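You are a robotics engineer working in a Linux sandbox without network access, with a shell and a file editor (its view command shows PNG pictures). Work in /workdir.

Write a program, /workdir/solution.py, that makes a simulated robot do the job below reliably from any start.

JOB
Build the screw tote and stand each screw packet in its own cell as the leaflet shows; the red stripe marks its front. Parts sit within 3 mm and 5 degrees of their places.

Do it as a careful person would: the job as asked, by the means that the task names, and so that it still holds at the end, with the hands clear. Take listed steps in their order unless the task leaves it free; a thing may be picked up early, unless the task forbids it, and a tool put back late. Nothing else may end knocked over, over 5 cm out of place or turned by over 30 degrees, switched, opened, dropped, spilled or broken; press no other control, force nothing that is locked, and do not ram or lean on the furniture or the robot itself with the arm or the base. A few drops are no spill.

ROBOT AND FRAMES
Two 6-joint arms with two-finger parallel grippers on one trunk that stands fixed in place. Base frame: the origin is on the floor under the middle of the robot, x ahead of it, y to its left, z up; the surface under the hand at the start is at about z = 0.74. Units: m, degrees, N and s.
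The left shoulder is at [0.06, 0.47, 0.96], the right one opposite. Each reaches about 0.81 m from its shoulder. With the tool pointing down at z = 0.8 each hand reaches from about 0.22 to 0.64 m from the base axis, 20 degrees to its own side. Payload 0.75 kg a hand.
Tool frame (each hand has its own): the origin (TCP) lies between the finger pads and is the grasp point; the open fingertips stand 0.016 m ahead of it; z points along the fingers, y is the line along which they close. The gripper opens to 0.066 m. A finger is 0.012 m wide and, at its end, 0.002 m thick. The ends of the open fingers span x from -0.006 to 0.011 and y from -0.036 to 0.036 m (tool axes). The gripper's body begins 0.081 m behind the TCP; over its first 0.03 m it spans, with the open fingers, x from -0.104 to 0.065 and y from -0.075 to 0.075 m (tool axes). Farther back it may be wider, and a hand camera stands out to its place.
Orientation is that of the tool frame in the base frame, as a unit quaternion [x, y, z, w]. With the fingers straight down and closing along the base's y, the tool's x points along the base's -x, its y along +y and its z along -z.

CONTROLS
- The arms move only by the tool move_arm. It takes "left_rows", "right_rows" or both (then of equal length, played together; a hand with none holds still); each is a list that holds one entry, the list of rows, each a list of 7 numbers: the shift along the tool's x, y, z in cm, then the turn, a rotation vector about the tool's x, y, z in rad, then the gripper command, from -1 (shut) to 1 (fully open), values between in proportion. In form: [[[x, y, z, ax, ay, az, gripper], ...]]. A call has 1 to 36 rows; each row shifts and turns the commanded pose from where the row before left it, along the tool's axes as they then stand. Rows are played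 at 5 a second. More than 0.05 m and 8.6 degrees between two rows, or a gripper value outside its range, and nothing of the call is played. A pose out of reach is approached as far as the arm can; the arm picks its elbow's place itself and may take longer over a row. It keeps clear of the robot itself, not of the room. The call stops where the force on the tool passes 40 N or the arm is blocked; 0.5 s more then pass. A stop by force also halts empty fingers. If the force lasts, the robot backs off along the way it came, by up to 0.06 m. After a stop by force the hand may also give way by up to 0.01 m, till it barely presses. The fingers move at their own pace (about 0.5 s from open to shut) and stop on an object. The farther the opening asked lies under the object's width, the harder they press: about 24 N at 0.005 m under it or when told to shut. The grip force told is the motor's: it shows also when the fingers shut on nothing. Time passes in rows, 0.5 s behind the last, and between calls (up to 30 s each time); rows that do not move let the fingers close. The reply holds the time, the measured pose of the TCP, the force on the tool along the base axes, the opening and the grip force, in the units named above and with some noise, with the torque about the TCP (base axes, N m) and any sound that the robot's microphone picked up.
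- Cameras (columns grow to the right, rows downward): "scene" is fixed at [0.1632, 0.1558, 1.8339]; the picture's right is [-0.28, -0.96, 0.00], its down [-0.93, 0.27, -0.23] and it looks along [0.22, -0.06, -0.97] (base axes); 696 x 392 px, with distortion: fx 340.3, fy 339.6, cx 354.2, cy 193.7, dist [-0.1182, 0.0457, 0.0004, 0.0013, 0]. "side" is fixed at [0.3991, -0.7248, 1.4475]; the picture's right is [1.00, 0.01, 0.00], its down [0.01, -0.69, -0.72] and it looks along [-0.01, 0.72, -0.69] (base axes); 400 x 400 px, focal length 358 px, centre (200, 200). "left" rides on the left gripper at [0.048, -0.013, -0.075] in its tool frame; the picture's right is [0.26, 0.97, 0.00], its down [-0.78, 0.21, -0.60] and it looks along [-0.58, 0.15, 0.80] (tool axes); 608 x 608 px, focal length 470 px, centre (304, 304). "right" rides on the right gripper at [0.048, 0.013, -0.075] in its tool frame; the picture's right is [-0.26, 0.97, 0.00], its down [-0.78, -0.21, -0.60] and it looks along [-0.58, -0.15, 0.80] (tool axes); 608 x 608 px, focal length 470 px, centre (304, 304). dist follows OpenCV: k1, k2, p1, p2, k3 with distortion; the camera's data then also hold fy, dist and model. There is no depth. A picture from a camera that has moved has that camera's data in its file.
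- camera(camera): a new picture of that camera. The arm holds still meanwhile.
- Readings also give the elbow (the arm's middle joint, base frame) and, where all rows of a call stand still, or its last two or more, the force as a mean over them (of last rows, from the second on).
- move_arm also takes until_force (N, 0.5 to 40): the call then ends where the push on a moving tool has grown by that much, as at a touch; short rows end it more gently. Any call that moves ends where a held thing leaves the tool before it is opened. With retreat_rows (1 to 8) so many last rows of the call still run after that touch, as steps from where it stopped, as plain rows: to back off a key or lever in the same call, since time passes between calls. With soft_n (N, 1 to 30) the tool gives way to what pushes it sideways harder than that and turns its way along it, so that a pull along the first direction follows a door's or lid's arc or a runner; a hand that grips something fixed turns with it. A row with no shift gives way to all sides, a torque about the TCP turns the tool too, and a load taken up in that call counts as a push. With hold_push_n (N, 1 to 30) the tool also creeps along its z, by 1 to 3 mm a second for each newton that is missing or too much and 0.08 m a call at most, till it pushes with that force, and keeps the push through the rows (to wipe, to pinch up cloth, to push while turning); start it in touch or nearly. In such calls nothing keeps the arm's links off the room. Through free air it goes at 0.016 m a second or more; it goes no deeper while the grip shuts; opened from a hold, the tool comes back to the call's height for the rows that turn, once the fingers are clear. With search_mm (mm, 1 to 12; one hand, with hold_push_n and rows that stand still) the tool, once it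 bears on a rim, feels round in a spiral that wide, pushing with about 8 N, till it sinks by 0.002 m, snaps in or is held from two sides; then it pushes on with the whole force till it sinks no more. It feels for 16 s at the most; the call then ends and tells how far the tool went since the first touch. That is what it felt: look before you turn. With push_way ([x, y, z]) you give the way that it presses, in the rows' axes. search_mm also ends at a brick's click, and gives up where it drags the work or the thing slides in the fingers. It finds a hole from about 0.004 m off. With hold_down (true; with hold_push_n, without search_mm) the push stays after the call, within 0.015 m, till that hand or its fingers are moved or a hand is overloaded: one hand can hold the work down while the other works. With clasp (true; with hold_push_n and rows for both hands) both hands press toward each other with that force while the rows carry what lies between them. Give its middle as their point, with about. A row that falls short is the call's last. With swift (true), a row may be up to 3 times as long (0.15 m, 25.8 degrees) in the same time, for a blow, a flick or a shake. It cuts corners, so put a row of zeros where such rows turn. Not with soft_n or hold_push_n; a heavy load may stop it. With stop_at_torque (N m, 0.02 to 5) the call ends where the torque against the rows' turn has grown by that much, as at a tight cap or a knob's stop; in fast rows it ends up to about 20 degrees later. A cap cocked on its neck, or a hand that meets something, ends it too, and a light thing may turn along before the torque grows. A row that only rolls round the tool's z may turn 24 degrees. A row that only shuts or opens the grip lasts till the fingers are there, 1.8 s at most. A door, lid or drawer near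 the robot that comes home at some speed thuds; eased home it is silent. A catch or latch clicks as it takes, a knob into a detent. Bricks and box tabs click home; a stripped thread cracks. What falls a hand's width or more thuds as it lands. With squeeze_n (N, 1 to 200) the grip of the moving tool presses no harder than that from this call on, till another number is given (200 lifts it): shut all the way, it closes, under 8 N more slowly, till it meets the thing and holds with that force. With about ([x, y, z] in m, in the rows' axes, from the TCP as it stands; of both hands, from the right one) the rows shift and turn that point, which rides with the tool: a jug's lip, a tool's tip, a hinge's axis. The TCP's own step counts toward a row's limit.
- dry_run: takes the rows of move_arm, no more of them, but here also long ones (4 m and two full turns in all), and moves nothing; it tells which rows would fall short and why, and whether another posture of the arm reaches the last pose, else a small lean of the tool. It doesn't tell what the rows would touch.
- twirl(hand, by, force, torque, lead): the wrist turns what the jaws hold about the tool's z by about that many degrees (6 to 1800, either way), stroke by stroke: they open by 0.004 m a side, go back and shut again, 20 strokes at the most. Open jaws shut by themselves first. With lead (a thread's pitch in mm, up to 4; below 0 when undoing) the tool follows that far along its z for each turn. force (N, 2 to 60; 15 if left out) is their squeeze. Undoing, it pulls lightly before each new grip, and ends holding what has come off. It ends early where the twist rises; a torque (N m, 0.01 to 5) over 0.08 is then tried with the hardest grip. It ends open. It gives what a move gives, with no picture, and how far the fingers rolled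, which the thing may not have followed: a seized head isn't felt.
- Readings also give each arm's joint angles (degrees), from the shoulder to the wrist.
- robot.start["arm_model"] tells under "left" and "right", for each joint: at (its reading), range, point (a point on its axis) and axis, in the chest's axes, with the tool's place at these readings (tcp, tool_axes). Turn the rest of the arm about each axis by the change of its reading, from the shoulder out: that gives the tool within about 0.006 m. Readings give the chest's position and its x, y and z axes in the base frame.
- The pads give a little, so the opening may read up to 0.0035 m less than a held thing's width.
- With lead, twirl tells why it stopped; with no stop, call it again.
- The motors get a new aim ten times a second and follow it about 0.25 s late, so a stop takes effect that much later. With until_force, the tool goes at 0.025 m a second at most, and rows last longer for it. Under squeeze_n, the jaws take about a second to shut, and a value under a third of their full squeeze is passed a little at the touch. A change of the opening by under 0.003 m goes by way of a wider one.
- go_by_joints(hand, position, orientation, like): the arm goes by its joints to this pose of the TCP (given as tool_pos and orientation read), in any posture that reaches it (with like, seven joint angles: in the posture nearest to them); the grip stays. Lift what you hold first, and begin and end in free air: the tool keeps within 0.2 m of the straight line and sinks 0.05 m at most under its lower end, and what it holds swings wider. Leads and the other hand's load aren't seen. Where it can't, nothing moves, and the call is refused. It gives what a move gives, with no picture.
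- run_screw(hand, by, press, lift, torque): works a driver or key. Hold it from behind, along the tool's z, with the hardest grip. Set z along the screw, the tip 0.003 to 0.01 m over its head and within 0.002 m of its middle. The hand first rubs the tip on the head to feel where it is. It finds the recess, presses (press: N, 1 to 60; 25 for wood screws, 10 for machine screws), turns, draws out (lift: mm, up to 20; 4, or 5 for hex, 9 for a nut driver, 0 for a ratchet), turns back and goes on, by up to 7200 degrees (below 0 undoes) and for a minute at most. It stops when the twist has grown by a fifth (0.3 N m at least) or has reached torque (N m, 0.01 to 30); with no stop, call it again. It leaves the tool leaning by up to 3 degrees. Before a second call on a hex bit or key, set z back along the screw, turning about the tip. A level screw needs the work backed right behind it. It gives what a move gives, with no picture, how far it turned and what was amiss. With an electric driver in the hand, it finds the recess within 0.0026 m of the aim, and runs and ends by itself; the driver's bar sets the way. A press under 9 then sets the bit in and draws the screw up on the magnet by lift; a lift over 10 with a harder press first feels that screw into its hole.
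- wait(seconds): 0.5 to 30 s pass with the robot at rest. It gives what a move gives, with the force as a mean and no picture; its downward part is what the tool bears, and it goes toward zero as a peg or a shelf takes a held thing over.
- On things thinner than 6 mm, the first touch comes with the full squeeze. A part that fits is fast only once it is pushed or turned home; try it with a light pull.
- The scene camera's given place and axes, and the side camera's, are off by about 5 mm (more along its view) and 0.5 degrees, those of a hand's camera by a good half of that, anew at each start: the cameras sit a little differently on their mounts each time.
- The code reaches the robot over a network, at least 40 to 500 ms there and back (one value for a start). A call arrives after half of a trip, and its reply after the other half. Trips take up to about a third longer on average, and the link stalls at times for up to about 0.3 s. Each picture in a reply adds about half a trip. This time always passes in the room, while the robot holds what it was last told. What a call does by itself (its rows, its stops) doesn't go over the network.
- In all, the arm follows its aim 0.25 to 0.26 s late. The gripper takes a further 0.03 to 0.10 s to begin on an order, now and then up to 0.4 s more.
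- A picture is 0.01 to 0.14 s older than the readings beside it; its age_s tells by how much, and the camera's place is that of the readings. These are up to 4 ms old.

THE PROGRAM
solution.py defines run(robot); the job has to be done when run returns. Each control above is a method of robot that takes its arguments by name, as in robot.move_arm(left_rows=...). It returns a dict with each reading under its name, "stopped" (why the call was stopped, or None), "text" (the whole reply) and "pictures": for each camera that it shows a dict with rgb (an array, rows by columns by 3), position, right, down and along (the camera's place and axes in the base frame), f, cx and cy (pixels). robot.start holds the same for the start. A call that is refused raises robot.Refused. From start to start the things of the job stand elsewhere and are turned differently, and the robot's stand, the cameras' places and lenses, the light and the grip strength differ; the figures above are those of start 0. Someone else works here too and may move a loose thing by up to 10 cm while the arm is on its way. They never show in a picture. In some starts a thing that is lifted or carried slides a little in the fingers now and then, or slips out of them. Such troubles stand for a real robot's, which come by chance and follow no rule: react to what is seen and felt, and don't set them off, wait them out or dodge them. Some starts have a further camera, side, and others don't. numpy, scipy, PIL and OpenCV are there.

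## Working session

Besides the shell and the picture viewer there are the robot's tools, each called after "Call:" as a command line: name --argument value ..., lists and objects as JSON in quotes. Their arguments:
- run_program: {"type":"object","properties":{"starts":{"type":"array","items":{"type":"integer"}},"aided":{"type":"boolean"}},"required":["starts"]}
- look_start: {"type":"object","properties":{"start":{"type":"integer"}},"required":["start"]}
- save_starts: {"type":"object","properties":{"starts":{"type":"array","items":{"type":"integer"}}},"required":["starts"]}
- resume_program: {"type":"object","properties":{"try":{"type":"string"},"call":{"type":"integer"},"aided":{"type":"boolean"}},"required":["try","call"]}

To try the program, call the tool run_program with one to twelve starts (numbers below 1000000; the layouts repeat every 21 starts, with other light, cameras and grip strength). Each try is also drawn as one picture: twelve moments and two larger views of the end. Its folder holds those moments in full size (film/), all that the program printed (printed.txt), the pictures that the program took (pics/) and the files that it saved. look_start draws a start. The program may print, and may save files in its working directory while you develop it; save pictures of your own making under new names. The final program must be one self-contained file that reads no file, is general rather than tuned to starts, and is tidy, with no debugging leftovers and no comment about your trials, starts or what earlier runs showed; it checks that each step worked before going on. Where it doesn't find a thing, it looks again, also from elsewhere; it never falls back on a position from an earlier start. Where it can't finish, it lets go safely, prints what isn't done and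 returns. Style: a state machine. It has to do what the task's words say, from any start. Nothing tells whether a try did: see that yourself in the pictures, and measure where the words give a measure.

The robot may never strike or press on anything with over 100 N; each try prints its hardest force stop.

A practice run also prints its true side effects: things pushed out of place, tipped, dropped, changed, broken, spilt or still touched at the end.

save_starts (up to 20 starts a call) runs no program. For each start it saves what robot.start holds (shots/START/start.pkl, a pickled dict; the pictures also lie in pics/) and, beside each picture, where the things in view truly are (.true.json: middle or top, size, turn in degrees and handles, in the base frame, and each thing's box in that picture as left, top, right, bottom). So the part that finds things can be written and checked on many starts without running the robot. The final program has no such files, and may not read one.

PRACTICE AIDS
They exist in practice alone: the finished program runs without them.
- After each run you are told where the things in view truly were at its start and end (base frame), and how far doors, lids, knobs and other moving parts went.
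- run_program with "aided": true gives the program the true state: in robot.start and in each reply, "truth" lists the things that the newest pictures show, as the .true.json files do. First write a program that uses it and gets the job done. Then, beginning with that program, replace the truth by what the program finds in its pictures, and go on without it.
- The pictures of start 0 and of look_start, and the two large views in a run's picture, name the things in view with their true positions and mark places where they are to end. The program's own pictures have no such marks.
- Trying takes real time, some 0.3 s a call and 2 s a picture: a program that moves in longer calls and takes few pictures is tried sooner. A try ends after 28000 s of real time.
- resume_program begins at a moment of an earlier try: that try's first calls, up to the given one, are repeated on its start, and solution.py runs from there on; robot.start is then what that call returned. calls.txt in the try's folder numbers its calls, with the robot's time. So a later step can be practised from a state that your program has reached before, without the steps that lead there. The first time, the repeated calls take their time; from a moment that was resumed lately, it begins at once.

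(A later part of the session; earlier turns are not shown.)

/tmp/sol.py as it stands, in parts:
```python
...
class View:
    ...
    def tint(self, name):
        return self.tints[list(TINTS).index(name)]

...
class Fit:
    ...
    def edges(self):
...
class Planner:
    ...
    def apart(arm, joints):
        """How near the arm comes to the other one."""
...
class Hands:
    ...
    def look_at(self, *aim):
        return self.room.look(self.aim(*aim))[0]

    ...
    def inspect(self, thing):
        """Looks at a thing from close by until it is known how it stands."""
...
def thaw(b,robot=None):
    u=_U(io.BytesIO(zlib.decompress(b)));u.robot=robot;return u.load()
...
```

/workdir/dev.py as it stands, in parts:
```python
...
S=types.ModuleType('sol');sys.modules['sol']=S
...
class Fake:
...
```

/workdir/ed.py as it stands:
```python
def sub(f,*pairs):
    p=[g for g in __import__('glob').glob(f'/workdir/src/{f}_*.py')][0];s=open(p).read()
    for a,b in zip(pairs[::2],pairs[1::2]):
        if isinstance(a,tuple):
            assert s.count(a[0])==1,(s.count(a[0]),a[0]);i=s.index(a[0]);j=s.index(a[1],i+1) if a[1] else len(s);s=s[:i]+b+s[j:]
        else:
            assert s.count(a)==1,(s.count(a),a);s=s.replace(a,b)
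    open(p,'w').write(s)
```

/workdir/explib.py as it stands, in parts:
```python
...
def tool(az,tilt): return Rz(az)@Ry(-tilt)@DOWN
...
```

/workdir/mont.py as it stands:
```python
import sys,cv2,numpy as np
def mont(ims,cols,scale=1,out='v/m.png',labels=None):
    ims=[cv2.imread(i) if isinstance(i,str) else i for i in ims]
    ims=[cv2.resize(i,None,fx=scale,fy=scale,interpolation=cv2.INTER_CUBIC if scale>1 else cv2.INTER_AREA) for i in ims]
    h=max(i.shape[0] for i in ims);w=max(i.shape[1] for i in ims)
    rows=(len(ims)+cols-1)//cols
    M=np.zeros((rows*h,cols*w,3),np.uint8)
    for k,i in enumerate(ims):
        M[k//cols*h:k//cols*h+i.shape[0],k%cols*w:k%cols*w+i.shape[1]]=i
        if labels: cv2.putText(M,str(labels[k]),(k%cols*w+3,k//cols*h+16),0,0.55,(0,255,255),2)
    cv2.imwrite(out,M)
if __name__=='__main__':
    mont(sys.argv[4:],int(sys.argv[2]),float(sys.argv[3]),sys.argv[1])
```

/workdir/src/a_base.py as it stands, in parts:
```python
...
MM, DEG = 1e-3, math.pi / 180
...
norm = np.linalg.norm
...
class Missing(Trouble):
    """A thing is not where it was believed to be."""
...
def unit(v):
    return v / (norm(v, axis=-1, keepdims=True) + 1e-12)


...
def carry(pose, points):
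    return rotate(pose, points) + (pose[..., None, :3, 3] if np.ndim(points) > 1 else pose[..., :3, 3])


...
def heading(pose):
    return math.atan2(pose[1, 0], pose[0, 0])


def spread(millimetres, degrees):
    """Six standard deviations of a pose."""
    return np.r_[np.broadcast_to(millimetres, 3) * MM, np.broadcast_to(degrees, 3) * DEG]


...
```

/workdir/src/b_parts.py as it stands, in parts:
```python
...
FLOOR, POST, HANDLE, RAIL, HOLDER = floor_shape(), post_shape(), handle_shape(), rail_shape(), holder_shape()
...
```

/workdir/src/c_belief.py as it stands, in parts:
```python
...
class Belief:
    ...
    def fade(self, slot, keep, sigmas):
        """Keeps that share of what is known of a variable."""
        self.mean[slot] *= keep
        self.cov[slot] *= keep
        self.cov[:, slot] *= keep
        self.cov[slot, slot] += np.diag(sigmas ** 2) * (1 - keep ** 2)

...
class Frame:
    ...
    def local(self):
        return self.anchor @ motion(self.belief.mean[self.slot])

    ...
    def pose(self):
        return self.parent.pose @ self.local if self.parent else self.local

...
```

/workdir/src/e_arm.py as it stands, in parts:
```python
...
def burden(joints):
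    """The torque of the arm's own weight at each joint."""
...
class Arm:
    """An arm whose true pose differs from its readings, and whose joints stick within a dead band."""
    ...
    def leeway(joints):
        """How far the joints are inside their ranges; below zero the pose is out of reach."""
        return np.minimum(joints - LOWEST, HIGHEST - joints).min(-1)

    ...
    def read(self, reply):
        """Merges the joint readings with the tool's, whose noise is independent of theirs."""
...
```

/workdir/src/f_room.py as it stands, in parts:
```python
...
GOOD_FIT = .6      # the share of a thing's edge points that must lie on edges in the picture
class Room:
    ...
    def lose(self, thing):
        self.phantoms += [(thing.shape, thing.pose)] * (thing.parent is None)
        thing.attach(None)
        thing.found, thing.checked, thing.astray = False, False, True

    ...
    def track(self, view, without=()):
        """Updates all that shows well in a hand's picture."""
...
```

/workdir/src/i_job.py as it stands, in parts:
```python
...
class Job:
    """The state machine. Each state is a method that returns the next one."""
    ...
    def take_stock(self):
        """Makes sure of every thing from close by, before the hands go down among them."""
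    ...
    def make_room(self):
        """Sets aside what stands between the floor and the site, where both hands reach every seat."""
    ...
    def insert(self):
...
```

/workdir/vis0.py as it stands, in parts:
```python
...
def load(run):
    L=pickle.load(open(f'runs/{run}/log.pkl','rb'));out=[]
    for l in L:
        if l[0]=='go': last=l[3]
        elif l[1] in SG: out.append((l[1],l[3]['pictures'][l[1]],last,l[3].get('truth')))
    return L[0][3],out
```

Call:
run_program --starts '[21,22,23,24,25,26,27,28,29,30,31,32]' --aided true

```text
start 21: the program ran to its end; ended at 119 s after 48 calls; force stops 0; side effects: none; picture: runs/022_start21/film.png
truly, at the start (base frame, m): tote floor middle [0.514, 0.067, 0.749], turned -91.0 degrees; grooved corner post middle [0.297, 0.346, 0.778], turned -127.0 degrees; grooved corner post middle [0.374, -0.128, 0.778], turned -45.0 degrees; grooved corner post middle [0.506, -0.138, 0.778], turned -160.0 degrees; grooved corner post middle [0.446, -0.192, 0.778], turned -165.0 degrees; long side board middle [0.378, 0.306, 0.77], turned -62.0 degrees; short end board middle [0.449, 0.343, 0.77], turned -62.0 degrees; notched divider middle [0.519, 0.381, 0.774], turned -62.0 degrees; cap rail middle [0.264, 0.212, 0.748], turned -92.0 degrees; long side board middle [0.413, 0.324, 0.77], turned -62.0 degrees; short end board middle [0.484, 0.362, 0.77], turned -62.0 degrees; notched divider middle [0.555, 0.399, 0.774], turned -62.0 degrees; cap rail middle [0.28, -0.015, 0.748], turned -99.0 degrees; handle board middle [0.59, 0.418, 0.806], turned -62.0 degrees; red screw packet middle [0.603, -0.125, 0.773], turned -74.0 degrees; yellow screw packet middle [0.409, -0.382, 0.773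], turned 177.0 degrees
truly, at the end (base frame, m): tote floor middle [0.514, 0.067, 0.749], turned -91.0 degrees; grooved corner post middle [0.297, 0.346, 0.778], turned -127.0 degrees; grooved corner post middle [0.374, -0.128, 0.778], turned -45.0 degrees; grooved corner post middle [0.506, -0.138, 0.778], turned -160.0 degrees; grooved corner post middle [0.446, -0.192, 0.778], turned -165.0 degrees; long side board middle [0.378, 0.306, 0.77], turned -62.0 degrees; short end board middle [0.449, 0.343, 0.77], turned -62.0 degrees; notched divider middle [0.519, 0.381, 0.774], turned -62.0 degrees; cap rail middle [0.264, 0.212, 0.748], turned -92.0 degrees; long side board middle [0.413, 0.324, 0.77], turned -62.0 degrees; short end board middle [0.484, 0.362, 0.77], turned -62.0 degrees; notched divider middle [0.555, 0.399, 0.774], turned -62.0 degrees; cap rail middle [0.28, -0.015, 0.748], turned -99.0 degrees; handle board middle [0.59, 0.418, 0.806], turned -62.0 degrees; red screw packet middle [0.603, -0.125, 0.773], turned -74.0 degrees; yellow screw packet middle [0.409, -0.382, 0.773], turned 177.0 degrees

start 22: the program ran to its end; ended at 135 s after 50 calls; force stops 0; side effects: none; picture: runs/022_start22/film.png
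truly, at the start (base frame, m): tote floor middle [0.491, 0.053, 0.749], turned -84.0 degrees; grooved corner post middle [0.43, 0.304, 0.778], turned 85.0 degrees; grooved corner post middle [0.35, 0.122, 0.784], turned -91.0 degrees; grooved corner post middle [0.567, -0.152, 0.778], turned 63.0 degrees; grooved corner post middle [0.396, -0.174, 0.778], turned 82.0 degrees; long side board middle [0.318, 0.406, 0.77], turned -85.0 degrees; short end board middle [0.398, 0.412, 0.77], turned -85.0 degrees; notched divider middle [0.478, 0.418, 0.774], turned -85.0 degrees; cap rail middle [0.261, 0.166, 0.748], turned -92.0 degrees; long side board middle [0.358, 0.409, 0.77], turned -85.0 degrees; short end board middle [0.438, 0.415, 0.77], turned -85.0 degrees; notched divider middle [0.518, 0.421, 0.774], turned -85.0 degrees; cap rail middle [0.297, -0.08, 0.748], turned 31.0 degrees; handle board middle [0.557, 0.425, 0.806], turned -85.0 degrees; red screw packet middle [0.628, -0.131, 0.773], turned 62.0 degrees; yellow screw packet middle [0.488, -0.131, 0.773], turned -52.0 degrees
truly, at the end (base frame, m): tote floor middle [0.491, 0.053, 0.749], turned -84.0 degrees; grooved corner post middle [0.43, 0.304, 0.778], turned 85.0 degrees; grooved corner post middle [0.35, 0.122, 0.784], turned -91.0 degrees; grooved corner post middle [0.567, -0.152, 0.778], turned 63.0 degrees; grooved corner post middle [0.396, -0.174, 0.778], turned 82.0 degrees; long side board middle [0.318, 0.406, 0.77], turned -85.0 degrees; short end board middle [0.398, 0.412, 0.77], turned -85.0 degrees; notched divider middle [0.478, 0.418, 0.774], turned -85.0 degrees; cap rail middle [0.261, 0.166, 0.748], turned -92.0 degrees; long side board middle [0.358, 0.409, 0.77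], turned -85.0 degrees; short end board middle [0.438, 0.415, 0.77], turned -85.0 degrees; notched divider middle [0.518, 0.421, 0.774], turned -85.0 degrees; cap rail middle [0.297, -0.08, 0.748], turned 31.0 degrees; handle board middle [0.557, 0.425, 0.806], turned -85.0 degrees; red screw packet middle [0.628, -0.131, 0.773], turned 62.0 degrees; yellow screw packet middle [0.488, -0.131, 0.773], turned -52.0 degrees

start 23: the program ran to its end; ended at 488 s after 172 calls; force stops 0; side effects: none; picture: runs/022_start23/film.png
truly, at the start (base frame, m): tote floor middle [0.552, -0.067, 0.749], turned -90.0 degrees; grooved corner post middle [0.482, 0.119, 0.778], turned 31.0 degrees; grooved corner post middle [0.41, 0.087, 0.778], turned -75.0 degrees; grooved corner post middle [0.317, 0.006, 0.778], turned 54.0 degrees; grooved corner post middle [0.329, -0.114, 0.778], turned 34.0 degrees; long side board middle [0.373, 0.22, 0.77], turned -86.0 degrees; short end board middle [0.453, 0.226, 0.77], turned -86.0 degrees; notched divider middle [0.533, 0.232, 0.774], turned -86.0 degrees; cap rail middle [0.313, 0.125, 0.748], turned 91.0 degrees; long side board middle [0.413, 0.223, 0.77], turned -86.0 degrees; short end board middle [0.493, 0.229, 0.77], turned -86.0 degrees; notched divider middle [0.573, 0.235, 0.774], turned -86.0 degrees; cap rail middle [0.491, -0.254, 0.748], turned -7.0 degrees; handle board middle [0.613, 0.237, 0.806], turned -86.0 degrees; red screw packet middle [0.539, -0.487, 0.773], turned 47.0 degrees; yellow screw packet middle [0.38, -0.335, 0.773], turned 69.0 degrees
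truly, at the end (base frame, m): tote floor middle [0.606, -0.077, 0.749], turned -90.0 degrees; grooved corner post middle [0.482, 0.119, 0.778], turned 31.0 degrees; grooved corner post middle [0.41, 0.087, 0.778], turned -75.0 degrees; grooved corner post middle [0.317, 0.006, 0.778], turned 54.0 degrees; grooved corner post middle [0.329, -0.114, 0.778], turned 34.0 degrees; long side board middle [0.373, 0.22, 0.77], turned -86.0 degrees; short end board middle [0.453, 0.226, 0.77], turned -86.0 degrees; notched divider middle [0.533, 0.232, 0.774], turned -86.0 degrees; cap rail middle [0.313, 0.125, 0.748], turned 91.0 degrees; long side board middle [0.413, 0.223, 0.77], turned -86.0 degrees; short end board middle [0.493, 0.229, 0.77], turned -86.0 degrees; notched divider middle [0.573, 0.235, 0.774], turned -86.0 degrees; cap rail middle [0.491, -0.254, 0.748], turned -7.0 degrees; handle board middle [0.613, 0.237, 0.806], turned -86.0 degrees; red screw packet middle [0.539, -0.487, 0.773], turned 47.0 degrees; yellow screw packet middle [0.38, -0.335, 0.773], turned 69.0 degrees
Setback: the right camera does not find the floor of the tote.
Setback: the left camera does not find the floor of the tote.
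Setback: the left camera does not find the floor of the tote.
Setback: the left camera does not find the floor of the tote.
Setback: the left camera does not find the floor of the tote.
Setback: the left camera does not find the floor of the tote.
Setback: the left camera does not find the floor of the tote.
Setback: the left camera does not find the floor of the tote.
Setback: the left camera does not find the floor of the tote.
Setback: the left camera does not find the floor of the tote.
Setback: the left camera does not find the floor of the tote.
Not done, not in place: post, post, post, post, divider, short wall, long wall, rail, divider, short wall, long wall, rail, handle, packets

start 24: the program ran to its end; ended at 172 s after 55 calls; force stops 0; side effects: none; picture: runs/022_start24/film.png
truly, at the start (base frame, m): tote floor middle [0.593, 0.099, 0.749], turned -90.0 degrees; grooved corner post middle [0.713, 0.279, 0.778], turned -13.0 degrees; grooved corner post middle [0.368, 0.326, 0.778], turned 57.0 degrees; grooved corner post middle [0.542, 0.285, 0.778], turned -36.0 degrees; grooved corner post middle [0.454, 0.26, 0.778], turned 174.0 degrees; long side board middle [0.42, 0.408, 0.77], turned -96.0 degrees; short end board middle [0.5, 0.399, 0.77], turned -96.0 degrees; notched divider middle [0.579, 0.391, 0.774], turned -96.0 degrees; cap rail middle [0.363, 0.187, 0.748], turned -70.0 degrees; long side board middle [0.46, 0.404, 0.77], turned -96.0 degrees; short end board middle [0.539, 0.395, 0.77], turned -96.0 degrees; notched divider middle [0.619, 0.386, 0.774], turned -96.0 degrees; cap rail middle [0.399, -0.042, 0.748], turned -88.0 degrees; handle board middle [0.659, 0.382, 0.806], turned -96.0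 degrees; red screw packet middle [0.414, -0.186, 0.773], turned 173.0 degrees; yellow screw packet middle [0.502, -0.168, 0.773], turned 12.0 degrees
truly, at the end (base frame, m): tote floor middle [0.593, 0.099, 0.749], turned -90.0 degrees; grooved corner post middle [0.713, 0.279, 0.778], turned -13.0 degrees; grooved corner post middle [0.368, 0.326, 0.778], turned 57.0 degrees; grooved corner post middle [0.542, 0.285, 0.778], turned -36.0 degrees; grooved corner post middle [0.454, 0.26, 0.778], turned 174.0 degrees; long side board middle [0.42, 0.408, 0.77], turned -96.0 degrees; short end board middle [0.5, 0.399, 0.77], turned -96.0 degrees; notched divider middle [0.579, 0.391, 0.774], turned -96.0 degrees; cap rail middle [0.363, 0.187, 0.748], turned -70.0 degrees; long side board middle [0.46, 0.404, 0.77], turned -96.0 degrees; short end board middle [0.539, 0.395, 0.77], turned -96.0 degrees; notched divider middle [0.619, 0.386, 0.774], turned -96.0 degrees; cap rail middle [0.399, -0.042, 0.748], turned -88.0 degrees; handle board middle [0.659, 0.382, 0.806], turned -96.0 degrees; red screw packet middle [0.414, -0.186, 0.773], turned 173.0 degrees; yellow screw packet middle [0.502, -0.168, 0.773], turned 12.0 degrees
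Setback: the green packet is not where it was seen.

start 25: the program ran to its end; ended at 122 s after 46 calls; force stops 0; side effects: none; picture: runs/022_start25/film.png
truly, at the start (base frame, m): tote floor middle [0.473, 0.08, 0.749], turned -89.0 degrees; grooved corner post middle [0.35, 0.133, 0.784], turned -90.0 degrees; grooved corner post middle [0.625, 0.038, 0.778], turned -101.0 degrees; grooved corner post middle [0.389, -0.283, 0.778], turned -3.0 degrees; grooved corner post middle [0.512, -0.101, 0.778], turned -180.0 degrees; long side board middle [0.349, 0.327, 0.77], turned -96.0 degrees; short end board middle [0.429, 0.319, 0.77], turned -96.0 degrees; notched divider middle [0.509, 0.31, 0.774], turned -96.0 degrees; cap rail middle [0.297, 0.209, 0.748], turned -87.0 degrees; long side board middle [0.389, 0.323, 0.77], turned -96.0 degrees; short end board middle [0.469, 0.314, 0.77], turned -96.0 degrees; notched divider middle [0.548, 0.306, 0.774], turned -96.0 degrees; cap rail middle [0.275, -0.003, 0.748], turned 83.0 degrees; handle board middle [0.588, 0.301, 0.806], turned -96.0 degrees; red screw packet middle [0.591, -0.147, 0.773], turned 141.0 degrees; yellow screw packet middle [0.692, -0.305, 0.773], turned -178.0 degrees
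truly, at the end (base frame, m): tote floor middle [0.473, 0.08, 0.749], turned -89.0 degrees; grooved corner post middle [0.35, 0.133, 0.784], turned -90.0 degrees; grooved corner post middle [0.625, 0.038, 0.778], turned -101.0 degrees; grooved corner post middle [0.389, -0.283, 0.778], turned -3.0 degrees; grooved corner post middle [0.512, -0.101, 0.778], turned -180.0 degrees; long side board middle [0.349, 0.327, 0.77], turned -96.0 degrees; short end board middle [0.429, 0.319, 0.77], turned -96.0 degrees; notched divider middle [0.509, 0.31, 0.774], turned -96.0 degrees; cap rail middle [0.297, 0.209, 0.748], turned -87.0 degrees; long side board middle [0.389, 0.323, 0.77], turned -96.0 degrees; short end board middle [0.469, 0.314, 0.77], turned -96.0 degrees; notched divider middle [0.548, 0.306, 0.774], turned -96.0 degrees; cap rail middle [0.275, -0.003, 0.748], turned 83.0 degrees; handle board middle [0.588, 0.301, 0.806], turned -96.0 degrees; red screw packet middle [0.591, -0.147, 0.773], turned 141.0 degrees; yellow screw packet middle [0.692, -0.305, 0.773], turned -178.0 degrees

start 26: the program ran to its end; ended at 114 s after 42 calls; force stops 0; side effects: none; picture: runs/022_start26/film.png
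truly, at the start (base frame, m): tote floor middle [0.471, 0.026, 0.749], turned -90.0 degrees; grooved corner post middle [0.397, -0.169, 0.778], turned 76.0 degrees; grooved corner post middle [0.598, 0.01, 0.778], turned 170.0 degrees; grooved corner post middle [0.517, -0.16, 0.778], turned -31.0 degrees; grooved corner post middle [0.371, -0.295, 0.778], turned 5.0 degrees; long side board middle [0.375, 0.277, 0.77], turned -69.0 degrees; short end board middle [0.449, 0.306, 0.77], turned -69.0 degrees; notched divider middle [0.524, 0.334, 0.774], turned -69.0 degrees; cap rail middle [0.284, 0.176, 0.748], turned -77.0 degrees; long side board middle [0.412, 0.291, 0.77], turned -69.0 degrees; short end board middle [0.487, 0.32, 0.77], turned -69.0 degrees; notched divider middle [0.561, 0.349, 0.774], turned -69.0 degrees; cap rail middle [0.278, -0.092, 0.748], turned -75.0 degrees; handle board middle [0.599, 0.363, 0.806], turned -69.0 degrees; red screw packet middle [0.414, -0.233, 0.773], turned 111.0 degrees; yellow screw packet middle [0.316, -0.398, 0.773], turned -144.0 degrees
truly, at the end (base frame, m): tote floor middle [0.471, 0.026, 0.749], turned -90.0 degrees; grooved corner post middle [0.397, -0.169, 0.778], turned 76.0 degrees; grooved corner post middle [0.598, 0.01, 0.778], turned 170.0 degrees; grooved corner post middle [0.517, -0.16, 0.778], turned -31.0 degrees; grooved corner post middle [0.371, -0.295, 0.778], turned 5.0 degrees; long side board middle [0.375, 0.277, 0.77], turned -69.0 degrees; short end board middle [0.449, 0.306, 0.77], turned -69.0 degrees; notched divider middle [0.524, 0.334, 0.774], turned -69.0 degrees; cap rail middle [0.284, 0.176, 0.748], turned -77.0 degrees; long side board middle [0.412, 0.291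, 0.77], turned -69.0 degrees; short end board middle [0.487, 0.32, 0.77], turned -69.0 degrees; notched divider middle [0.561, 0.349, 0.774], turned -69.0 degrees; cap rail middle [0.278, -0.092, 0.748], turned -75.0 degrees; handle board middle [0.599, 0.363, 0.806], turned -69.0 degrees; red screw packet middle [0.414, -0.233, 0.773], turned 111.0 degrees; yellow screw packet middle [0.316, -0.398, 0.773], turned -144.0 degrees

start 27: the program ran to its end; ended at 124 s after 48 calls; force stops 0; side effects: none; picture: runs/022_start27/film.png
truly, at the start (base frame, m): tote floor middle [0.533, 0.023, 0.749], turned -96.0 degrees; grooved corner post middle [0.489, 0.465, 0.778], turned 68.0 degrees; grooved corner post middle [0.527, -0.238, 0.778], turned 162.0 degrees; grooved corner post middle [0.51, 0.216, 0.778], turned 160.0 degrees; grooved corner post middle [0.378, -0.371, 0.778], turned -31.0 degrees; long side board middle [0.327, 0.323, 0.77], turned -91.0 degrees; short end board middle [0.406, 0.321, 0.77], turned -91.0 degrees; notched divider middle [0.486, 0.319, 0.774], turned -91.0 degrees; cap rail middle [0.273, 0.169, 0.748], turned 87.0 degrees; long side board middle [0.367, 0.322, 0.77], turned -91.0 degrees; short end board middle [0.446, 0.32, 0.77], turned -91.0 degrees; notched divider middle [0.526, 0.318, 0.774], turned -91.0 degrees; cap rail middle [0.274, -0.052, 0.748], turned -96.0 degrees; handle board middle [0.566, 0.317, 0.806], turned -91.0 degrees; red screw packet middle [0.361, -0.224, 0.773], turned 65.0 degrees; yellow screw packet middle [0.363, -0.308, 0.773], turned -175.0 degrees
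truly, at the end (base frame, m): tote floor middle [0.533, 0.023, 0.749], turned -96.0 degrees; grooved corner post middle [0.489, 0.465, 0.778], turned 68.0 degrees; grooved corner post middle [0.527, -0.238, 0.778], turned 162.0 degrees; grooved corner post middle [0.51, 0.216, 0.778], turned 160.0 degrees; grooved corner post middle [0.378, -0.371, 0.778], turned -31.0 degrees; long side board middle [0.327, 0.323, 0.77], turned -91.0 degrees; short end board middle [0.406, 0.321, 0.77], turned -91.0 degrees; notched divider middle [0.486, 0.319, 0.774], turned -91.0 degrees; cap rail middle [0.273, 0.169, 0.748], turned 87.0 degrees; long side board middle [0.367, 0.322, 0.77], turned -91.0 degrees; short end board middle [0.446, 0.32, 0.77], turned -91.0 degrees; notched divider middle [0.526, 0.318, 0.774], turned -91.0 degrees; cap rail middle [0.274, -0.052, 0.748], turned -96.0 degrees; handle board middle [0.566, 0.317, 0.806], turned -91.0 degrees; red screw packet middle [0.361, -0.224, 0.773], turned 65.0 degrees; yellow screw packet middle [0.363, -0.308, 0.773], turned -175.0 degrees

start 28: the program ran to its end; ended at 109 s after 44 calls; force stops 0; side effects: none; picture: runs/022_start28/film.png
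truly, at the start (base frame, m): tote floor middle [0.497, -0.048, 0.749], turned -85.0 degrees; grooved corner post middle [0.338, 0.119, 0.778], turned 69.0 degrees; grooved corner post middle [0.275, -0.214, 0.778], turned -169.0 degrees; grooved corner post middle [0.614, -0.248, 0.778], turned -134.0 degrees; grooved corner post middle [0.698, -0.246, 0.778], turned 49.0 degrees; long side board middle [0.361, 0.258, 0.77], turned -95.0 degrees; short end board middle [0.441, 0.251, 0.77], turned -95.0 degrees; notched divider middle [0.52, 0.244, 0.774], turned -95.0 degrees; cap rail middle [0.285, 0.154, 0.748], turned 93.0 degrees; long side board middle [0.401, 0.255, 0.77], turned -95.0 degrees; short end board middle [0.48, 0.248, 0.77], turned -95.0 degrees; notched divider middle [0.56, 0.24, 0.774], turned -95.0 degrees; cap rail middle [0.282, -0.095, 0.748], turned -99.0 degrees; handle board middle [0.6, 0.237, 0.806], turned -95.0 degrees; red screw packet middle [0.526, -0.359, 0.773], turned -122.0 degrees; yellow screw packet middle [0.354, -0.484, 0.773], turned -178.0 degrees
truly, at the end (base frame, m): tote floor middle [0.497, -0.048, 0.749], turned -85.0 degrees; grooved corner post middle [0.338, 0.119, 0.778], turned 69.0 degrees; grooved corner post middle [0.275, -0.214, 0.778], turned -169.0 degrees; grooved corner post middle [0.614, -0.248, 0.778], turned -134.0 degrees; grooved corner post middle [0.698, -0.246, 0.778], turned 49.0 degrees; long side board middle [0.361, 0.258, 0.77], turned -95.0 degrees; short end board middle [0.441, 0.251, 0.77], turned -95.0 degrees; notched divider middle [0.52, 0.244, 0.774], turned -95.0 degrees; cap rail middle [0.285, 0.154, 0.748], turned 93.0 degrees; long side board middle [0.401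, 0.255, 0.77], turned -95.0 degrees; short end board middle [0.48, 0.248, 0.77], turned -95.0 degrees; notched divider middle [0.56, 0.24, 0.774], turned -95.0 degrees; cap rail middle [0.282, -0.095, 0.748], turned -99.0 degrees; handle board middle [0.6, 0.237, 0.806], turned -95.0 degrees; red screw packet middle [0.526, -0.359, 0.773], turned -122.0 degrees; yellow screw packet middle [0.354, -0.484, 0.773], turned -178.0 degrees

start 29: the program ran to its end; ended at 111 s after 44 calls; force stops 0; side effects: none; picture: runs/022_start29/film.png
truly, at the start (base frame, m): tote floor middle [0.549, 0.006, 0.749], turned -91.0 degrees; grooved corner post middle [0.519, 0.185, 0.778], turned 45.0 degrees; grooved corner post middle [0.387, 0.137, 0.778], turned 86.0 degrees; grooved corner post middle [0.338, -0.265, 0.778], turned 62.0 degrees; grooved corner post middle [0.462, -0.268, 0.778], turned 44.0 degrees; long side board middle [0.367, 0.346, 0.77], turned -105.0 degrees; short end board middle [0.444, 0.326, 0.77], turned -105.0 degrees; notched divider middle [0.522, 0.306, 0.774], turned -105.0 degrees; cap rail middle [0.311, 0.105, 0.748], turned -90.0 degrees; long side board middle [0.406, 0.336, 0.77], turned -105.0 degrees; short end board middle [0.483, 0.316, 0.77], turned -105.0 degrees; notched divider middle [0.561, 0.296, 0.774], turned -105.0 degrees; cap rail middle [0.34, -0.083, 0.748], turned -97.0 degrees; handle board middle [0.599, 0.286, 0.806], turned -105.0 degrees; red screw packet middle [0.565, -0.302, 0.773], turned 7.0 degrees; yellow screw packet middle [0.407, -0.352, 0.773], turned 86.0 degrees
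truly, at the end (base frame, m): tote floor middle [0.549, 0.006, 0.749], turned -91.0 degrees; grooved corner post middle [0.519, 0.185, 0.778], turned 45.0 degrees; grooved corner post middle [0.387, 0.137, 0.778], turned 86.0 degrees; grooved corner post middle [0.338, -0.265, 0.778], turned 62.0 degrees; grooved corner post middle [0.462, -0.268, 0.778], turned 44.0 degrees; long side board middle [0.367, 0.346, 0.77], turned -105.0 degrees; short end board middle [0.444, 0.326, 0.77], turned -105.0 degrees; notched divider middle [0.522, 0.306, 0.774], turned -105.0 degrees; cap rail middle [0.311, 0.105, 0.748], turned -90.0 degrees; long side board middle [0.406, 0.336, 0.77], turned -105.0 degrees; short end board middle [0.483, 0.316, 0.77], turned -105.0 degrees; notched divider middle [0.561, 0.296, 0.774], turned -105.0 degrees; cap rail middle [0.34, -0.083, 0.748], turned -97.0 degrees; handle board middle [0.599, 0.286, 0.806], turned -105.0 degrees; red screw packet middle [0.565, -0.302, 0.773], turned 7.0 degrees; yellow screw packet middle [0.407, -0.352, 0.773], turned 86.0 degrees

start 30: the program ran to its end; ended at 110 s after 38 calls; force stops 0; side effects: none; picture: runs/022_start30/film.png
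truly, at the start (base frame, m): tote floor middle [0.549, 0.023, 0.749], turned -88.0 degrees; grooved corner post middle [0.498, 0.232, 0.778], turned 147.0 degrees; grooved corner post middle [0.354, 0.144, 0.778], turned 145.0 degrees; grooved corner post middle [0.675, -0.165, 0.778], turned -136.0 degrees; grooved corner post middle [0.394, 0.225, 0.778], turned -11.0 degrees; long side board middle [0.369, 0.356, 0.77], turned -90.0 degrees; short end board middle [0.449, 0.356, 0.77], turned -90.0 degrees; notched divider middle [0.529, 0.356, 0.774], turned -90.0 degrees; cap rail middle [0.307, 0.128, 0.748], turned 93.0 degrees; long side board middle [0.409, 0.356, 0.77], turned -90.0 degrees; short end board middle [0.489, 0.356, 0.77], turned -90.0 degrees; notched divider middle [0.569, 0.356, 0.774], turned -90.0 degrees; cap rail middle [0.375, -0.188, 0.748], turned 2.0 degrees; handle board middle [0.609, 0.356, 0.806], turned -90.0 degrees; red screw packet middle [0.485, -0.274, 0.773], turned 81.0 degrees; yellow screw packet middle [0.568, -0.194, 0.773], turned 125.0 degrees
truly, at the end (base frame, m): tote floor middle [0.549, 0.023, 0.749], turned -88.0 degrees; grooved corner post middle [0.498, 0.232, 0.778], turned 147.0 degrees; grooved corner post middle [0.354, 0.144, 0.778], turned 145.0 degrees; grooved corner post middle [0.675, -0.165, 0.778], turned -136.0 degrees; grooved corner post middle [0.394, 0.225, 0.778], turned -11.0 degrees; long side board middle [0.369, 0.356, 0.77], turned -90.0 degrees; short end board middle [0.449, 0.356, 0.77], turned -90.0 degrees; notched divider middle [0.529, 0.356, 0.774], turned -90.0 degrees; cap rail middle [0.307, 0.128, 0.748], turned 93.0 degrees; long side board middle [0.409,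 0.356, 0.77], turned -90.0 degrees; short end board middle [0.489, 0.356, 0.77], turned -90.0 degrees; notched divider middle [0.569, 0.356, 0.774], turned -90.0 degrees; cap rail middle [0.375, -0.188, 0.748], turned 2.0 degrees; handle board middle [0.609, 0.356, 0.806], turned -90.0 degrees; red screw packet middle [0.485, -0.274, 0.773], turned 81.0 degrees; yellow screw packet middle [0.568, -0.194, 0.773], turned 125.0 degrees

start 31: the program ran to its end; ended at 109 s after 41 calls; force stops 0; side effects: none; picture: runs/022_start31/film.png
truly, at the start (base frame, m): tote floor middle [0.578, 0.113, 0.749], turned -101.0 degrees; grooved corner post middle [0.384, -0.053, 0.778], turned -92.0 degrees; grooved corner post middle [0.392, 0.26, 0.778], turned -41.0 degrees; grooved corner post middle [0.344, -0.244, 0.778], turned 163.0 degrees; grooved corner post middle [0.398, 0.028, 0.784], turned -89.0 degrees; long side board middle [0.4, 0.446, 0.77], turned -97.0 degrees; short end board middle [0.48, 0.437, 0.77], turned -97.0 degrees; notched divider middle [0.559, 0.428, 0.774], turned -97.0 degrees; cap rail middle [0.317, 0.181, 0.748], turned 110.0 degrees; long side board middle [0.44, 0.442, 0.77], turned -97.0 degrees; short end board middle [0.52, 0.432, 0.77], turned -97.0 degrees; notched divider middle [0.599, 0.423, 0.774], turned -97.0 degrees; cap rail middle [0.327, -0.026, 0.748], turned -106.0 degrees; handle board middle [0.639, 0.418, 0.806], turned -97.0 degrees; red screw packet middle [0.441, -0.25, 0.773], turned -14.0 degrees; yellow screw packet middle [0.615, -0.264, 0.773], turned 159.0 degrees
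truly, at the end (base frame, m): tote floor middle [0.578, 0.113, 0.749], turned -101.0 degrees; grooved corner post middle [0.384, -0.053, 0.778], turned -92.0 degrees; grooved corner post middle [0.392, 0.26, 0.778], turned -41.0 degrees; grooved corner post middle [0.344, -0.244, 0.778], turned 163.0 degrees; grooved corner post middle [0.398, 0.028, 0.784], turned -89.0 degrees; long side board middle [0.4, 0.446, 0.77], turned -97.0 degrees; short end board middle [0.48, 0.437, 0.77], turned -97.0 degrees; notched divider middle [0.559, 0.428, 0.774], turned -97.0 degrees; cap rail middle [0.317, 0.181, 0.748], turned 110.0 degrees; long side board middle [0.44, 0.442, 0.77], turned -97.0 degrees; short end board middle [0.52, 0.432, 0.77], turned -97.0 degrees; notched divider middle [0.599, 0.423, 0.774], turned -97.0 degrees; cap rail middle [0.327, -0.026, 0.748], turned -106.0 degrees; handle board middle [0.639, 0.418, 0.806], turned -97.0 degrees; red screw packet middle [0.441, -0.25, 0.773], turned -14.0 degrees; yellow screw packet middle [0.615, -0.264, 0.773], turned 159.0 degrees

start 32: the program ran to its end; ended at 106 s after 47 calls; force stops 0; side effects: none; picture: runs/022_start32/film.png
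truly, at the start (base frame, m): tote floor middle [0.47, 0.242, 0.749], turned -89.0 degrees; grooved corner post middle [0.462, 0.055, 0.778], turned 127.0 degrees; grooved corner post middle [0.28, 0.221, 0.778], turned 36.0 degrees; grooved corner post middle [0.348, 0.201, 0.784], turned -89.0 degrees; grooved corner post middle [0.602, 0.132, 0.778], turned 169.0 degrees; long side board middle [0.339, 0.506, 0.77], turned -74.0 degrees; short end board middle [0.416, 0.528, 0.77], turned -74.0 degrees; notched divider middle [0.493, 0.549, 0.774], turned -74.0 degrees; cap rail middle [0.259, 0.329, 0.748], turned -87.0 degrees; long side board middle [0.378, 0.517, 0.77], turned -74.0 degrees; short end board middle [0.455, 0.538, 0.77], turned -74.0 degrees; notched divider middle [0.532, 0.56, 0.774], turned -74.0 degrees; cap rail middle [0.353, 0.039, 0.748], turned 164.0 degrees; handle board middle [0.571, 0.571, 0.806], turned -74.0 degrees; red screw packet middle [0.457, -0.045, 0.773], turned 6.0 degrees; yellow screw packet middle [0.555, -0.006, 0.773], turned 5.0 degrees
truly, at the end (base frame, m): tote floor middle [0.47, 0.242, 0.749], turned -89.0 degrees; grooved corner post middle [0.462, 0.055, 0.778], turned 127.0 degrees; grooved corner post middle [0.28, 0.221, 0.778], turned 36.0 degrees; grooved corner post middle [0.348, 0.201, 0.784], turned -89.0 degrees; grooved corner post middle [0.602, 0.132, 0.778], turned 169.0 degrees; long side board middle [0.339, 0.506, 0.77], turned -74.0 degrees; short end board middle [0.416, 0.528, 0.77], turned -74.0 degrees; notched divider middle [0.493, 0.549, 0.774], turned -74.0 degrees; cap rail middle [0.259, 0.329, 0.748], turned -87.0 degrees; long side board middle [0.378, 0.517, 0.77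], turned -74.0 degrees; short end board middle [0.455, 0.538, 0.77], turned -74.0 degrees; notched divider middle [0.532, 0.56, 0.774], turned -74.0 degrees; cap rail middle [0.353, 0.039, 0.748], turned 164.0 degrees; handle board middle [0.571, 0.571, 0.806], turned -74.0 degrees; red screw packet middle [0.457, -0.045, 0.773], turned 6.0 degrees; yellow screw packet middle [0.555, -0.006, 0.773], turned 5.0 degrees
```

```bash
cd /workdir; head -90 runs/022_start23/log.txt | grep "floor\|move" | cut -c1-75 | head -24; grep -n "green\|TROUBLE" runs/022_start24/log.txt | cut -c1-110
cat > t_stock.py <<'E'
from dev import *
for run in sorted(glob.glob(f'runs/{sys.argv[1]}_*')):
    f=sorted(glob.glob(run+'/s*make_room.snap'))
    if not f: continue
    job=thaw(open(f[0],'rb').read());room=job.room;s=int(run.split('start')[1])%21;T={}
    for g in glob.glob(f'shots/{s}/pics/*.true.json'):
        for t in json.load(open(g))['things']:
            if 'centre' in t: T[tuple(t['centre'])]=t
    E=np.array([min((t.middle-c for t in room.present),key=norm) for c in T]).reshape(-1,3)*1000
    yaw=[round((heading(min(room.present,key=lambda t:norm(t.middle-c)).pose)/DEG-t['yaw']+180)%360-180) for c,t in T.items() if 'post' in t['name']]
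    print(run[-2:],'bias',np.median(E,0).round(),'worst',norm(E-np.median(E,0),axis=1).max(initial=0).round(),'yaw',yaw,[int(t.facing_known) for t in room.small],''.join(x.shape.tint[0] for x in sorted(job.seats[13:],key=lambda x:(-x.local[1,3],x.local[0,3]))))
E
python3 t_stock.py 022
```

```text
[3 6]       move left rows23 to [ 200.   671.  1048.8] err [ 0.   1.  -1.2]
[5 11]       move right rows15 to [ 200.7 -669.3 1049. ] err [ 0.7  0.7 -1.
[6 11]     sight@6 floor 0.82 [545.89 -63.17 758.  ]
[6 11]     fit@6 floor n173 q1.00 z0 [-0.5 -0.8  2.4 -0.   0.1  0.9]
[7 22]       move left rows26 to [496.8  -8.6 924. ] err [ 1.5 -0.1  1.5] d
[8 22]     fit@8 floor n179 q0.97 z3 [-6.6  7.1  6.6 -2.9 -3.4  3.8]
[9 27]       move left rows19 to [408.7 -54.  874.5] err [ 0.2 -1.1  2.1] d
[10 27]     fit@10 floor n201 q1.00 z2 [ 5.2 -7.7 -7.8 -1.6  0.6 -0.9]
[11 33]       move left rows22 to [540.   79.4 873.4] err [ 1.1 -1.5  2.5] 
[12 33]     fit@12 floor n200 q0.98 z2 [-1.2 -1.1 -2.1 -0.4  0.4  0. ]
[13 37]       move left rows10 to [556.2  80.4 876.2] err [1.9 0.2 2.9] dq 
[14 37]     fit@14 floor n221 q0.98 z1 [-0.  -0.1  0.3 -0.1 -0.1 -0.1]
[15 42]       move left rows19 to [269.  548.9 999.2] err [-1.  -1.1 -0.6] 
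[16 47]       move right rows22 to [ 514.4 -135.3  921.9] err [-0.2 -1.1  0
[17 47]     fit@17 floor n200 q0.99 z0 [-3.6  4.1 -3.   1.1 -0.2  0.8]
[18 53]       move right rows20 to [423.5   1.1 873.6] err [-0.6 -1.1  2.8]
[19 53]     fit@19 floor n223 q1.00 z2 [5.6 1.5 0.9 0.3 0.1 0.2]
[20 58]       move right rows19 to [ 614.1 -180.7  881.8] err [ 1.6 -2.4  1
[21 58]     fit@21 floor n204 q0.35 z13 [ 0.  0.  0.  0.  0. -0.]
[23 67]       move right rows38 to [ 417.5 -124.5  864.2] err [-0.7  0.   1
[24 67]     fit@24 floor n217 q0.22 z7 [-0.  0. -0. -0. -0. -0.]
[25 74]       move right rows27 to [480.5  -4.5 907.8] err [-1.3 -0.9 -4.1]
[26 74]     fit@26 floor n186 q0.22 z8 [-0. -0.  0.  0.  0.  0.]
[27 82]       move right rows34 to [ 580.3 -224.3  840.1] err [ 0.9 -2.3  3
12:[6 12]     sight@6 green packet 0.71 [542.85 -83.79 740.  ]
86:[39 114]     sight@39 green packet 0.00 [0. 0. 0.]
92:[41 122]     sight@41 green packet 0.00 [0. 0. 0.]
97:[43 128]     sight@43 green packet 0.19 [ 574.95 -137.1   740.  ]
103:[45 131]     sight@45 green packet 0.23 [ 575.16 -136.6   740.  ]
104:[45 131] TROUBLE the green packet is not where it was seen ['take_stock', 'inspect']
127:[54 165]     sight@54 green packet 0.76 [ 583.98 -168.03  740.  ]
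132:[56 172]     sight@56 green packet 0.60 [ 583.7 -167.1  740. ]
133:[56 172]     fit@56 green packet n93 q0.95 z1 [-0.  -0.1 -0.1 -0.1 -0.   1.4]
21 bias [1. 3. 0.] worst 2.0 yaw [179, 180, 180, 180] [1, 1, 0, 0, 1, 1, 1, 1, 1, 1, 1, 1] bopryg
22 bias [0. 2. 0.] worst 3.0 yaw [-179, -179, 180, -179] [1, 1, 1, 1, 1, 1, 1, 1, 1, 1, 1, 1] bopryg
24 bias [-6. 11.  0.] worst 6.0 yaw [-180, -179, -180, -180] [1, 1, 1, 1, 1, 1, 1, 1, 1, 0, 1, 1] bopryg
25 bias [-3.  1.  0.] worst 3.0 yaw [-180, -180, 180, 180] [0, 1, 1, 0, 1, 1, 1, 1, 1, 0, 1, 1] bopryg
26 bias [-0.  1.  0.] worst 2.0 yaw [-180, -180, 180, 180] [1, 1, 0, 0, 1, 1, 1, 1, 1, 1, 1, 1] bopryg
27 bias [-1.  4.  0.] worst 1.0 yaw [179, 180, -180, -180] [1, 1, 1, 1, 1, 1, 1, 1, 0, 1, 1, 1] bopryg
28 bias [-6.  7. -0.] worst 2.0 yaw [-179, -180, -180, -179] [1, 1, 1, 0, 1, 1, 1, 1, 1, 1, 1, 1] bopryg
29 bias [-3. -5. -0.] worst 2.0 yaw [-180, -180, 180, 179] [0, 1, 1, 1, 1, 1, 1, 1, 1, 1, 1, 1] bopryg
30 bias [ 7. -2. -0.] worst 2.0 yaw [-89, -180, -180, -180] [1, 0, 1, 1, 1, 1, 1, 1, 1, 0, 0, 1] bopryg
31 bias [ 9. -4.  0.] worst 4.0 yaw [-180, -179, 180, 180] [1, 1, 1, 1, 1, 1, 1, 1, 0, 0, 1, 1] bopryg
32 bias [ 0.  7. -0.] worst 4.0 yaw [-180, -180, -179, -179] [1, 1, 1, 1, 1, 1, 1, 1, 1, 1, 1, 1] bopryg
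```

```bash
cd /workdir && python3 - <<'E'
from dev import *
ims=[];lab=[]
for run in sorted(glob.glob('runs/022_*')):
    f=sorted(glob.glob(run+'/s*take_stock.snap'))
    if f: n=f[0].split('/s')[-1][:4];ims.append(cv2.imread(f'{run}/o{n}.jpg')[400:0:-1,550:50:-1]);lab.append(run[-2:]+' '+n)
mont(ims,6,.5,labels=lab)
E
```

```text
(no output)
```

View /workdir/v/m.png

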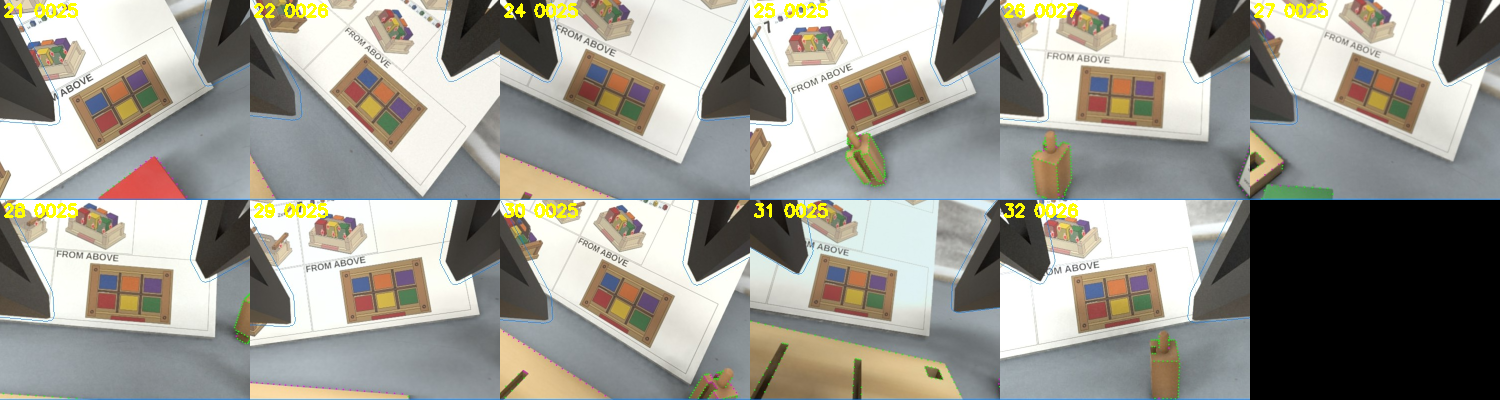

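```bash
cd /workdir && cat > /tmp/e.py <<'E'
import sys;sys.path.insert(0,'/workdir')
from ed import sub
sub('h',("        for _ in range(7):\n            view = self.look_at([arm], carry(floor","    def inspect("),
"""        while good < 4:
            view = self.look_at([arm], carry(floor.pose, FLOOR.edges[::8, 0]), .27, dislike)
            seen.append((unit(floor.middle - view.frame.pose[:3, 3]), arm.tool.pose[:3, 0]))
            if self.room.follow(view, [floor]).quality > GOOD_FIT:
                self.room.track(view, [floor])
                good += 1
            elif len(seen) - good > 2:
                self.room.lose(floor)
                raise Missing(f'the {arm.side} camera does not find the floor of the tote')

""")
sub('f',"(thing.parent is None)\n","(thing.parent is None and thing not in (self.floor, self.rack))\n")
E
python3 /tmp/e.py; cat > t_dry.py <<'E'
"""t_dry.py snapglob... : runs the job from a snapshot with ideal arms and no vision"""
from dev import *
import traceback
class F: quality=1.
L=[];N=collections.Counter()
def follow(s,path,free=True):
    path=np.array(path);N['rows']+=len(path)+4.5;N['calls']+=1
    if s.leeway(path).min()<-4*DEG: L.append(f'!range{s.leeway(path).min()/DEG:.0f}')
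    if Planner.apart(s,path).min()<.02: L.append(f'!apart{Planner.apart(s,path).min()/MM:.0f}')
    s.joints=path[-1];s.torque=burden(s.joints);return ''
def set_grip(s,w): s.grip=w;s.width=w or N['w']
def confirm(s,v,t): t.checked=True;t.facing[0]=9;t.belief.fade(t.slot,0,spread(.05,.05));return True
def look(s,*arms): N['pics']+=len(arms);return [types.SimpleNamespace(frame=a.camera) for a in arms]
Arm.follow=follow;Arm.set_grip=set_grip;Room.confirm=confirm;Room.look=look;Room.track=Room.review=lambda *a:None;Room.follow=lambda *a:F
op=Hands.pick
def pick(s,t,m):
    N['w']=m.width;ln=lambda p:round(math.degrees(math.acos(np.clip(-(p@m.grasp)[2,2],-1,1))))
    L.append(f'{t.name[:3]}{m.arm.side[0].upper()}{ln(t.pose) or ""}{"/%d"%ln(m.target) if ln(m.target)!=ln(t.pose) else ""}{"" if m.final else "*"}');op(s,t,m)
Hands.pick=pick
opu=Hands.push_tote
def push(s,w): L.append(f'push{(w[:2]*1000).round()}');opu(s,w)
Hands.push_tote=push
oa=Job.after_setback
def after(s):
    e=sys.exc_info()[1];L.append(f'\n  !!{e} {[f.name for f in traceback.extract_tb(e.__traceback__)][1:]}');N['sb']+=1
    return oa(s) if N['sb']<3 else None
Job.after_setback=after;S.print=lambda *a:None
def go(job,name):
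    L.clear();N.clear();t=time.process_time();job.run()
    print(name,' '.join(L),f"| open {sum(not s.thing for s in job.seats)} real~{(N['rows']*.13+N['calls']*.3+N['pics']*2.3)/60:.0f}min cpu{time.process_time()-t:.0f}",flush=True)
if __name__=='__main__':
    for f in sys.argv[1:]: go(thaw(open(f,'rb').read(),Fake(None)),f.split('/')[1][9:])
E
export OMP_NUM_THREADS=1 OPENBLAS_NUM_THREADS=1; ls runs/022*/s*make_room.snap | timeout 560 xargs -P2 -n1 python3 t_dry.py
```

```text
22 posL raiR 
  !!the rail has moved ['pick', 'pick', 'pick'] raiR raiL 
  !!the rail has moved ['pick', 'pick', 'pick'] raiL yelR 
  !!the yellow packet has moved ['pick', 'pick', 'pick'] | open 19 real~1min cpu5
24 raiR 
  !!the rail has moved ['pick', 'pick', 'pick'] raiR raiL yelR holL 
  !!the holder has moved ['pick', 'pick', 'pick'] holL15 floL15 
  !!the floor has moved ['make_room', 'drag_floor', 'pick', 'pick'] | open 19 real~2min cpu4
21 posR raiR raiL holL 
  !!the holder has moved ['pick', 'pick', 'pick'] holL floL15 posR posR posR15 posL divL3/0 divL2/0 lonL lonL shoL shoL30 hanL1/0 raiR15 raiL15 purR greR redR30* 
  !!the red packet has moved ['pick', 'pick', 'pick'] redR30* redL yelR bluR30* 
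  !!the blue packet has moved ['pick', 'pick', 'pick'] | open 2 real~22min cpu25
25 posL raiL 
  !!the rail has moved ['pick', 'pick', 'pick'] raiL15 raiR purR holL floL 
  !!the floor has moved ['make_room', 'drag_floor', 'pick', 'pick'] floL15 posR posR posL60 posL divL divL lonL lonL1/0 shoL shoL30 hanL raiR15 raiL15 redR45* redL oraR bluR30* bluL greR purR 
  !!the left arm finds no free path ['insert', 'run', 'approach', 'call_watcher', 'aim', 'travel'] | open 2 real~22min cpu31
26 raiL raiR holR floL15 posR posR posL60 posR30 divL divL lonL lonL shoL shoL30 hanL raiL15 raiR15 redR30* redL oraR greR15* greR purR 
  !!the left arm finds no free path ['insert', 'run', 'approach', 'call_watcher', 'aim', 'travel'] purR yelR 
  !!the left arm finds no free path ['insert', 'run', 'approach', 'call_watcher', 'aim', 'travel'] yelR 
  !!the left arm finds no free path ['insert', 'run', 'approach', 'call_watcher', 'aim', 'travel'] | open 2 real~21min cpu34
28 posL raiR raiL 
  !!the rail has moved ['pick', 'pick', 'pick'] raiL holR 
  !!the holder has moved ['pick', 'pick', 'pick'] holR floR15 
  !!the floor has moved ['make_room', 'drag_floor', 'pick', 'pick'] | open 19 real~2min cpu6
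29 posL raiL 
  !!the rail has moved ['pick', 'pick', 'pick'] raiL raiR 
  !!the rail has moved ['pick', 'pick', 'pick'] raiR holR floL30 
  !!the floor has moved ['make_room', 'drag_floor', 'pick', 'pick'] | open 19 real~2min cpu5
30 posL 
  !!the post has moved ['pick', 'pick', 'pick'] posL raiL 
  !!the rail has moved ['pick', 'pick', 'pick'] raiL holL 
  !!the holder has moved ['pick', 'pick', 'pick'] | open 19 real~1min cpu3
31 posR 
  !!the post has moved ['pick', 'pick', 'pick'] posR posL 
  !!the post has moved ['pick', 'pick', 'pick'] posL raiL 
  !!the rail has moved ['pick', 'pick', 'pick'] | open 19 real~1min cpu2
27 raiL 
  !!the rail has moved ['pick', 'pick', 'pick'] raiL raiR purR holL floL15 posL posR posR posL divL divL lonL lonL shoL shoL30 hanL 
  !!the right arm finds no free path ['insert', 'run', 'approach', 'call_watcher', 'aim', 'travel'] hanL raiR15 raiL15 redR30* redL greR oraR yelR purR bluR30* bluL push[160.   0.] 
  !!no hand can push the tote ['tidy', 'push', 'push_tote'] | open 0 real~26min cpu37
32 posL posL posL 
  !!the post has moved ['pick', 'pick', 'pick'] posL raiL purR oraR redR holL floL 
  !!the floor has moved ['make_room', 'drag_floor', 'pick', 'pick'] floL15 posL15 
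  !!the post has moved ['pick', 'pick', 'pick'] | open 19 real~3min cpu5
```

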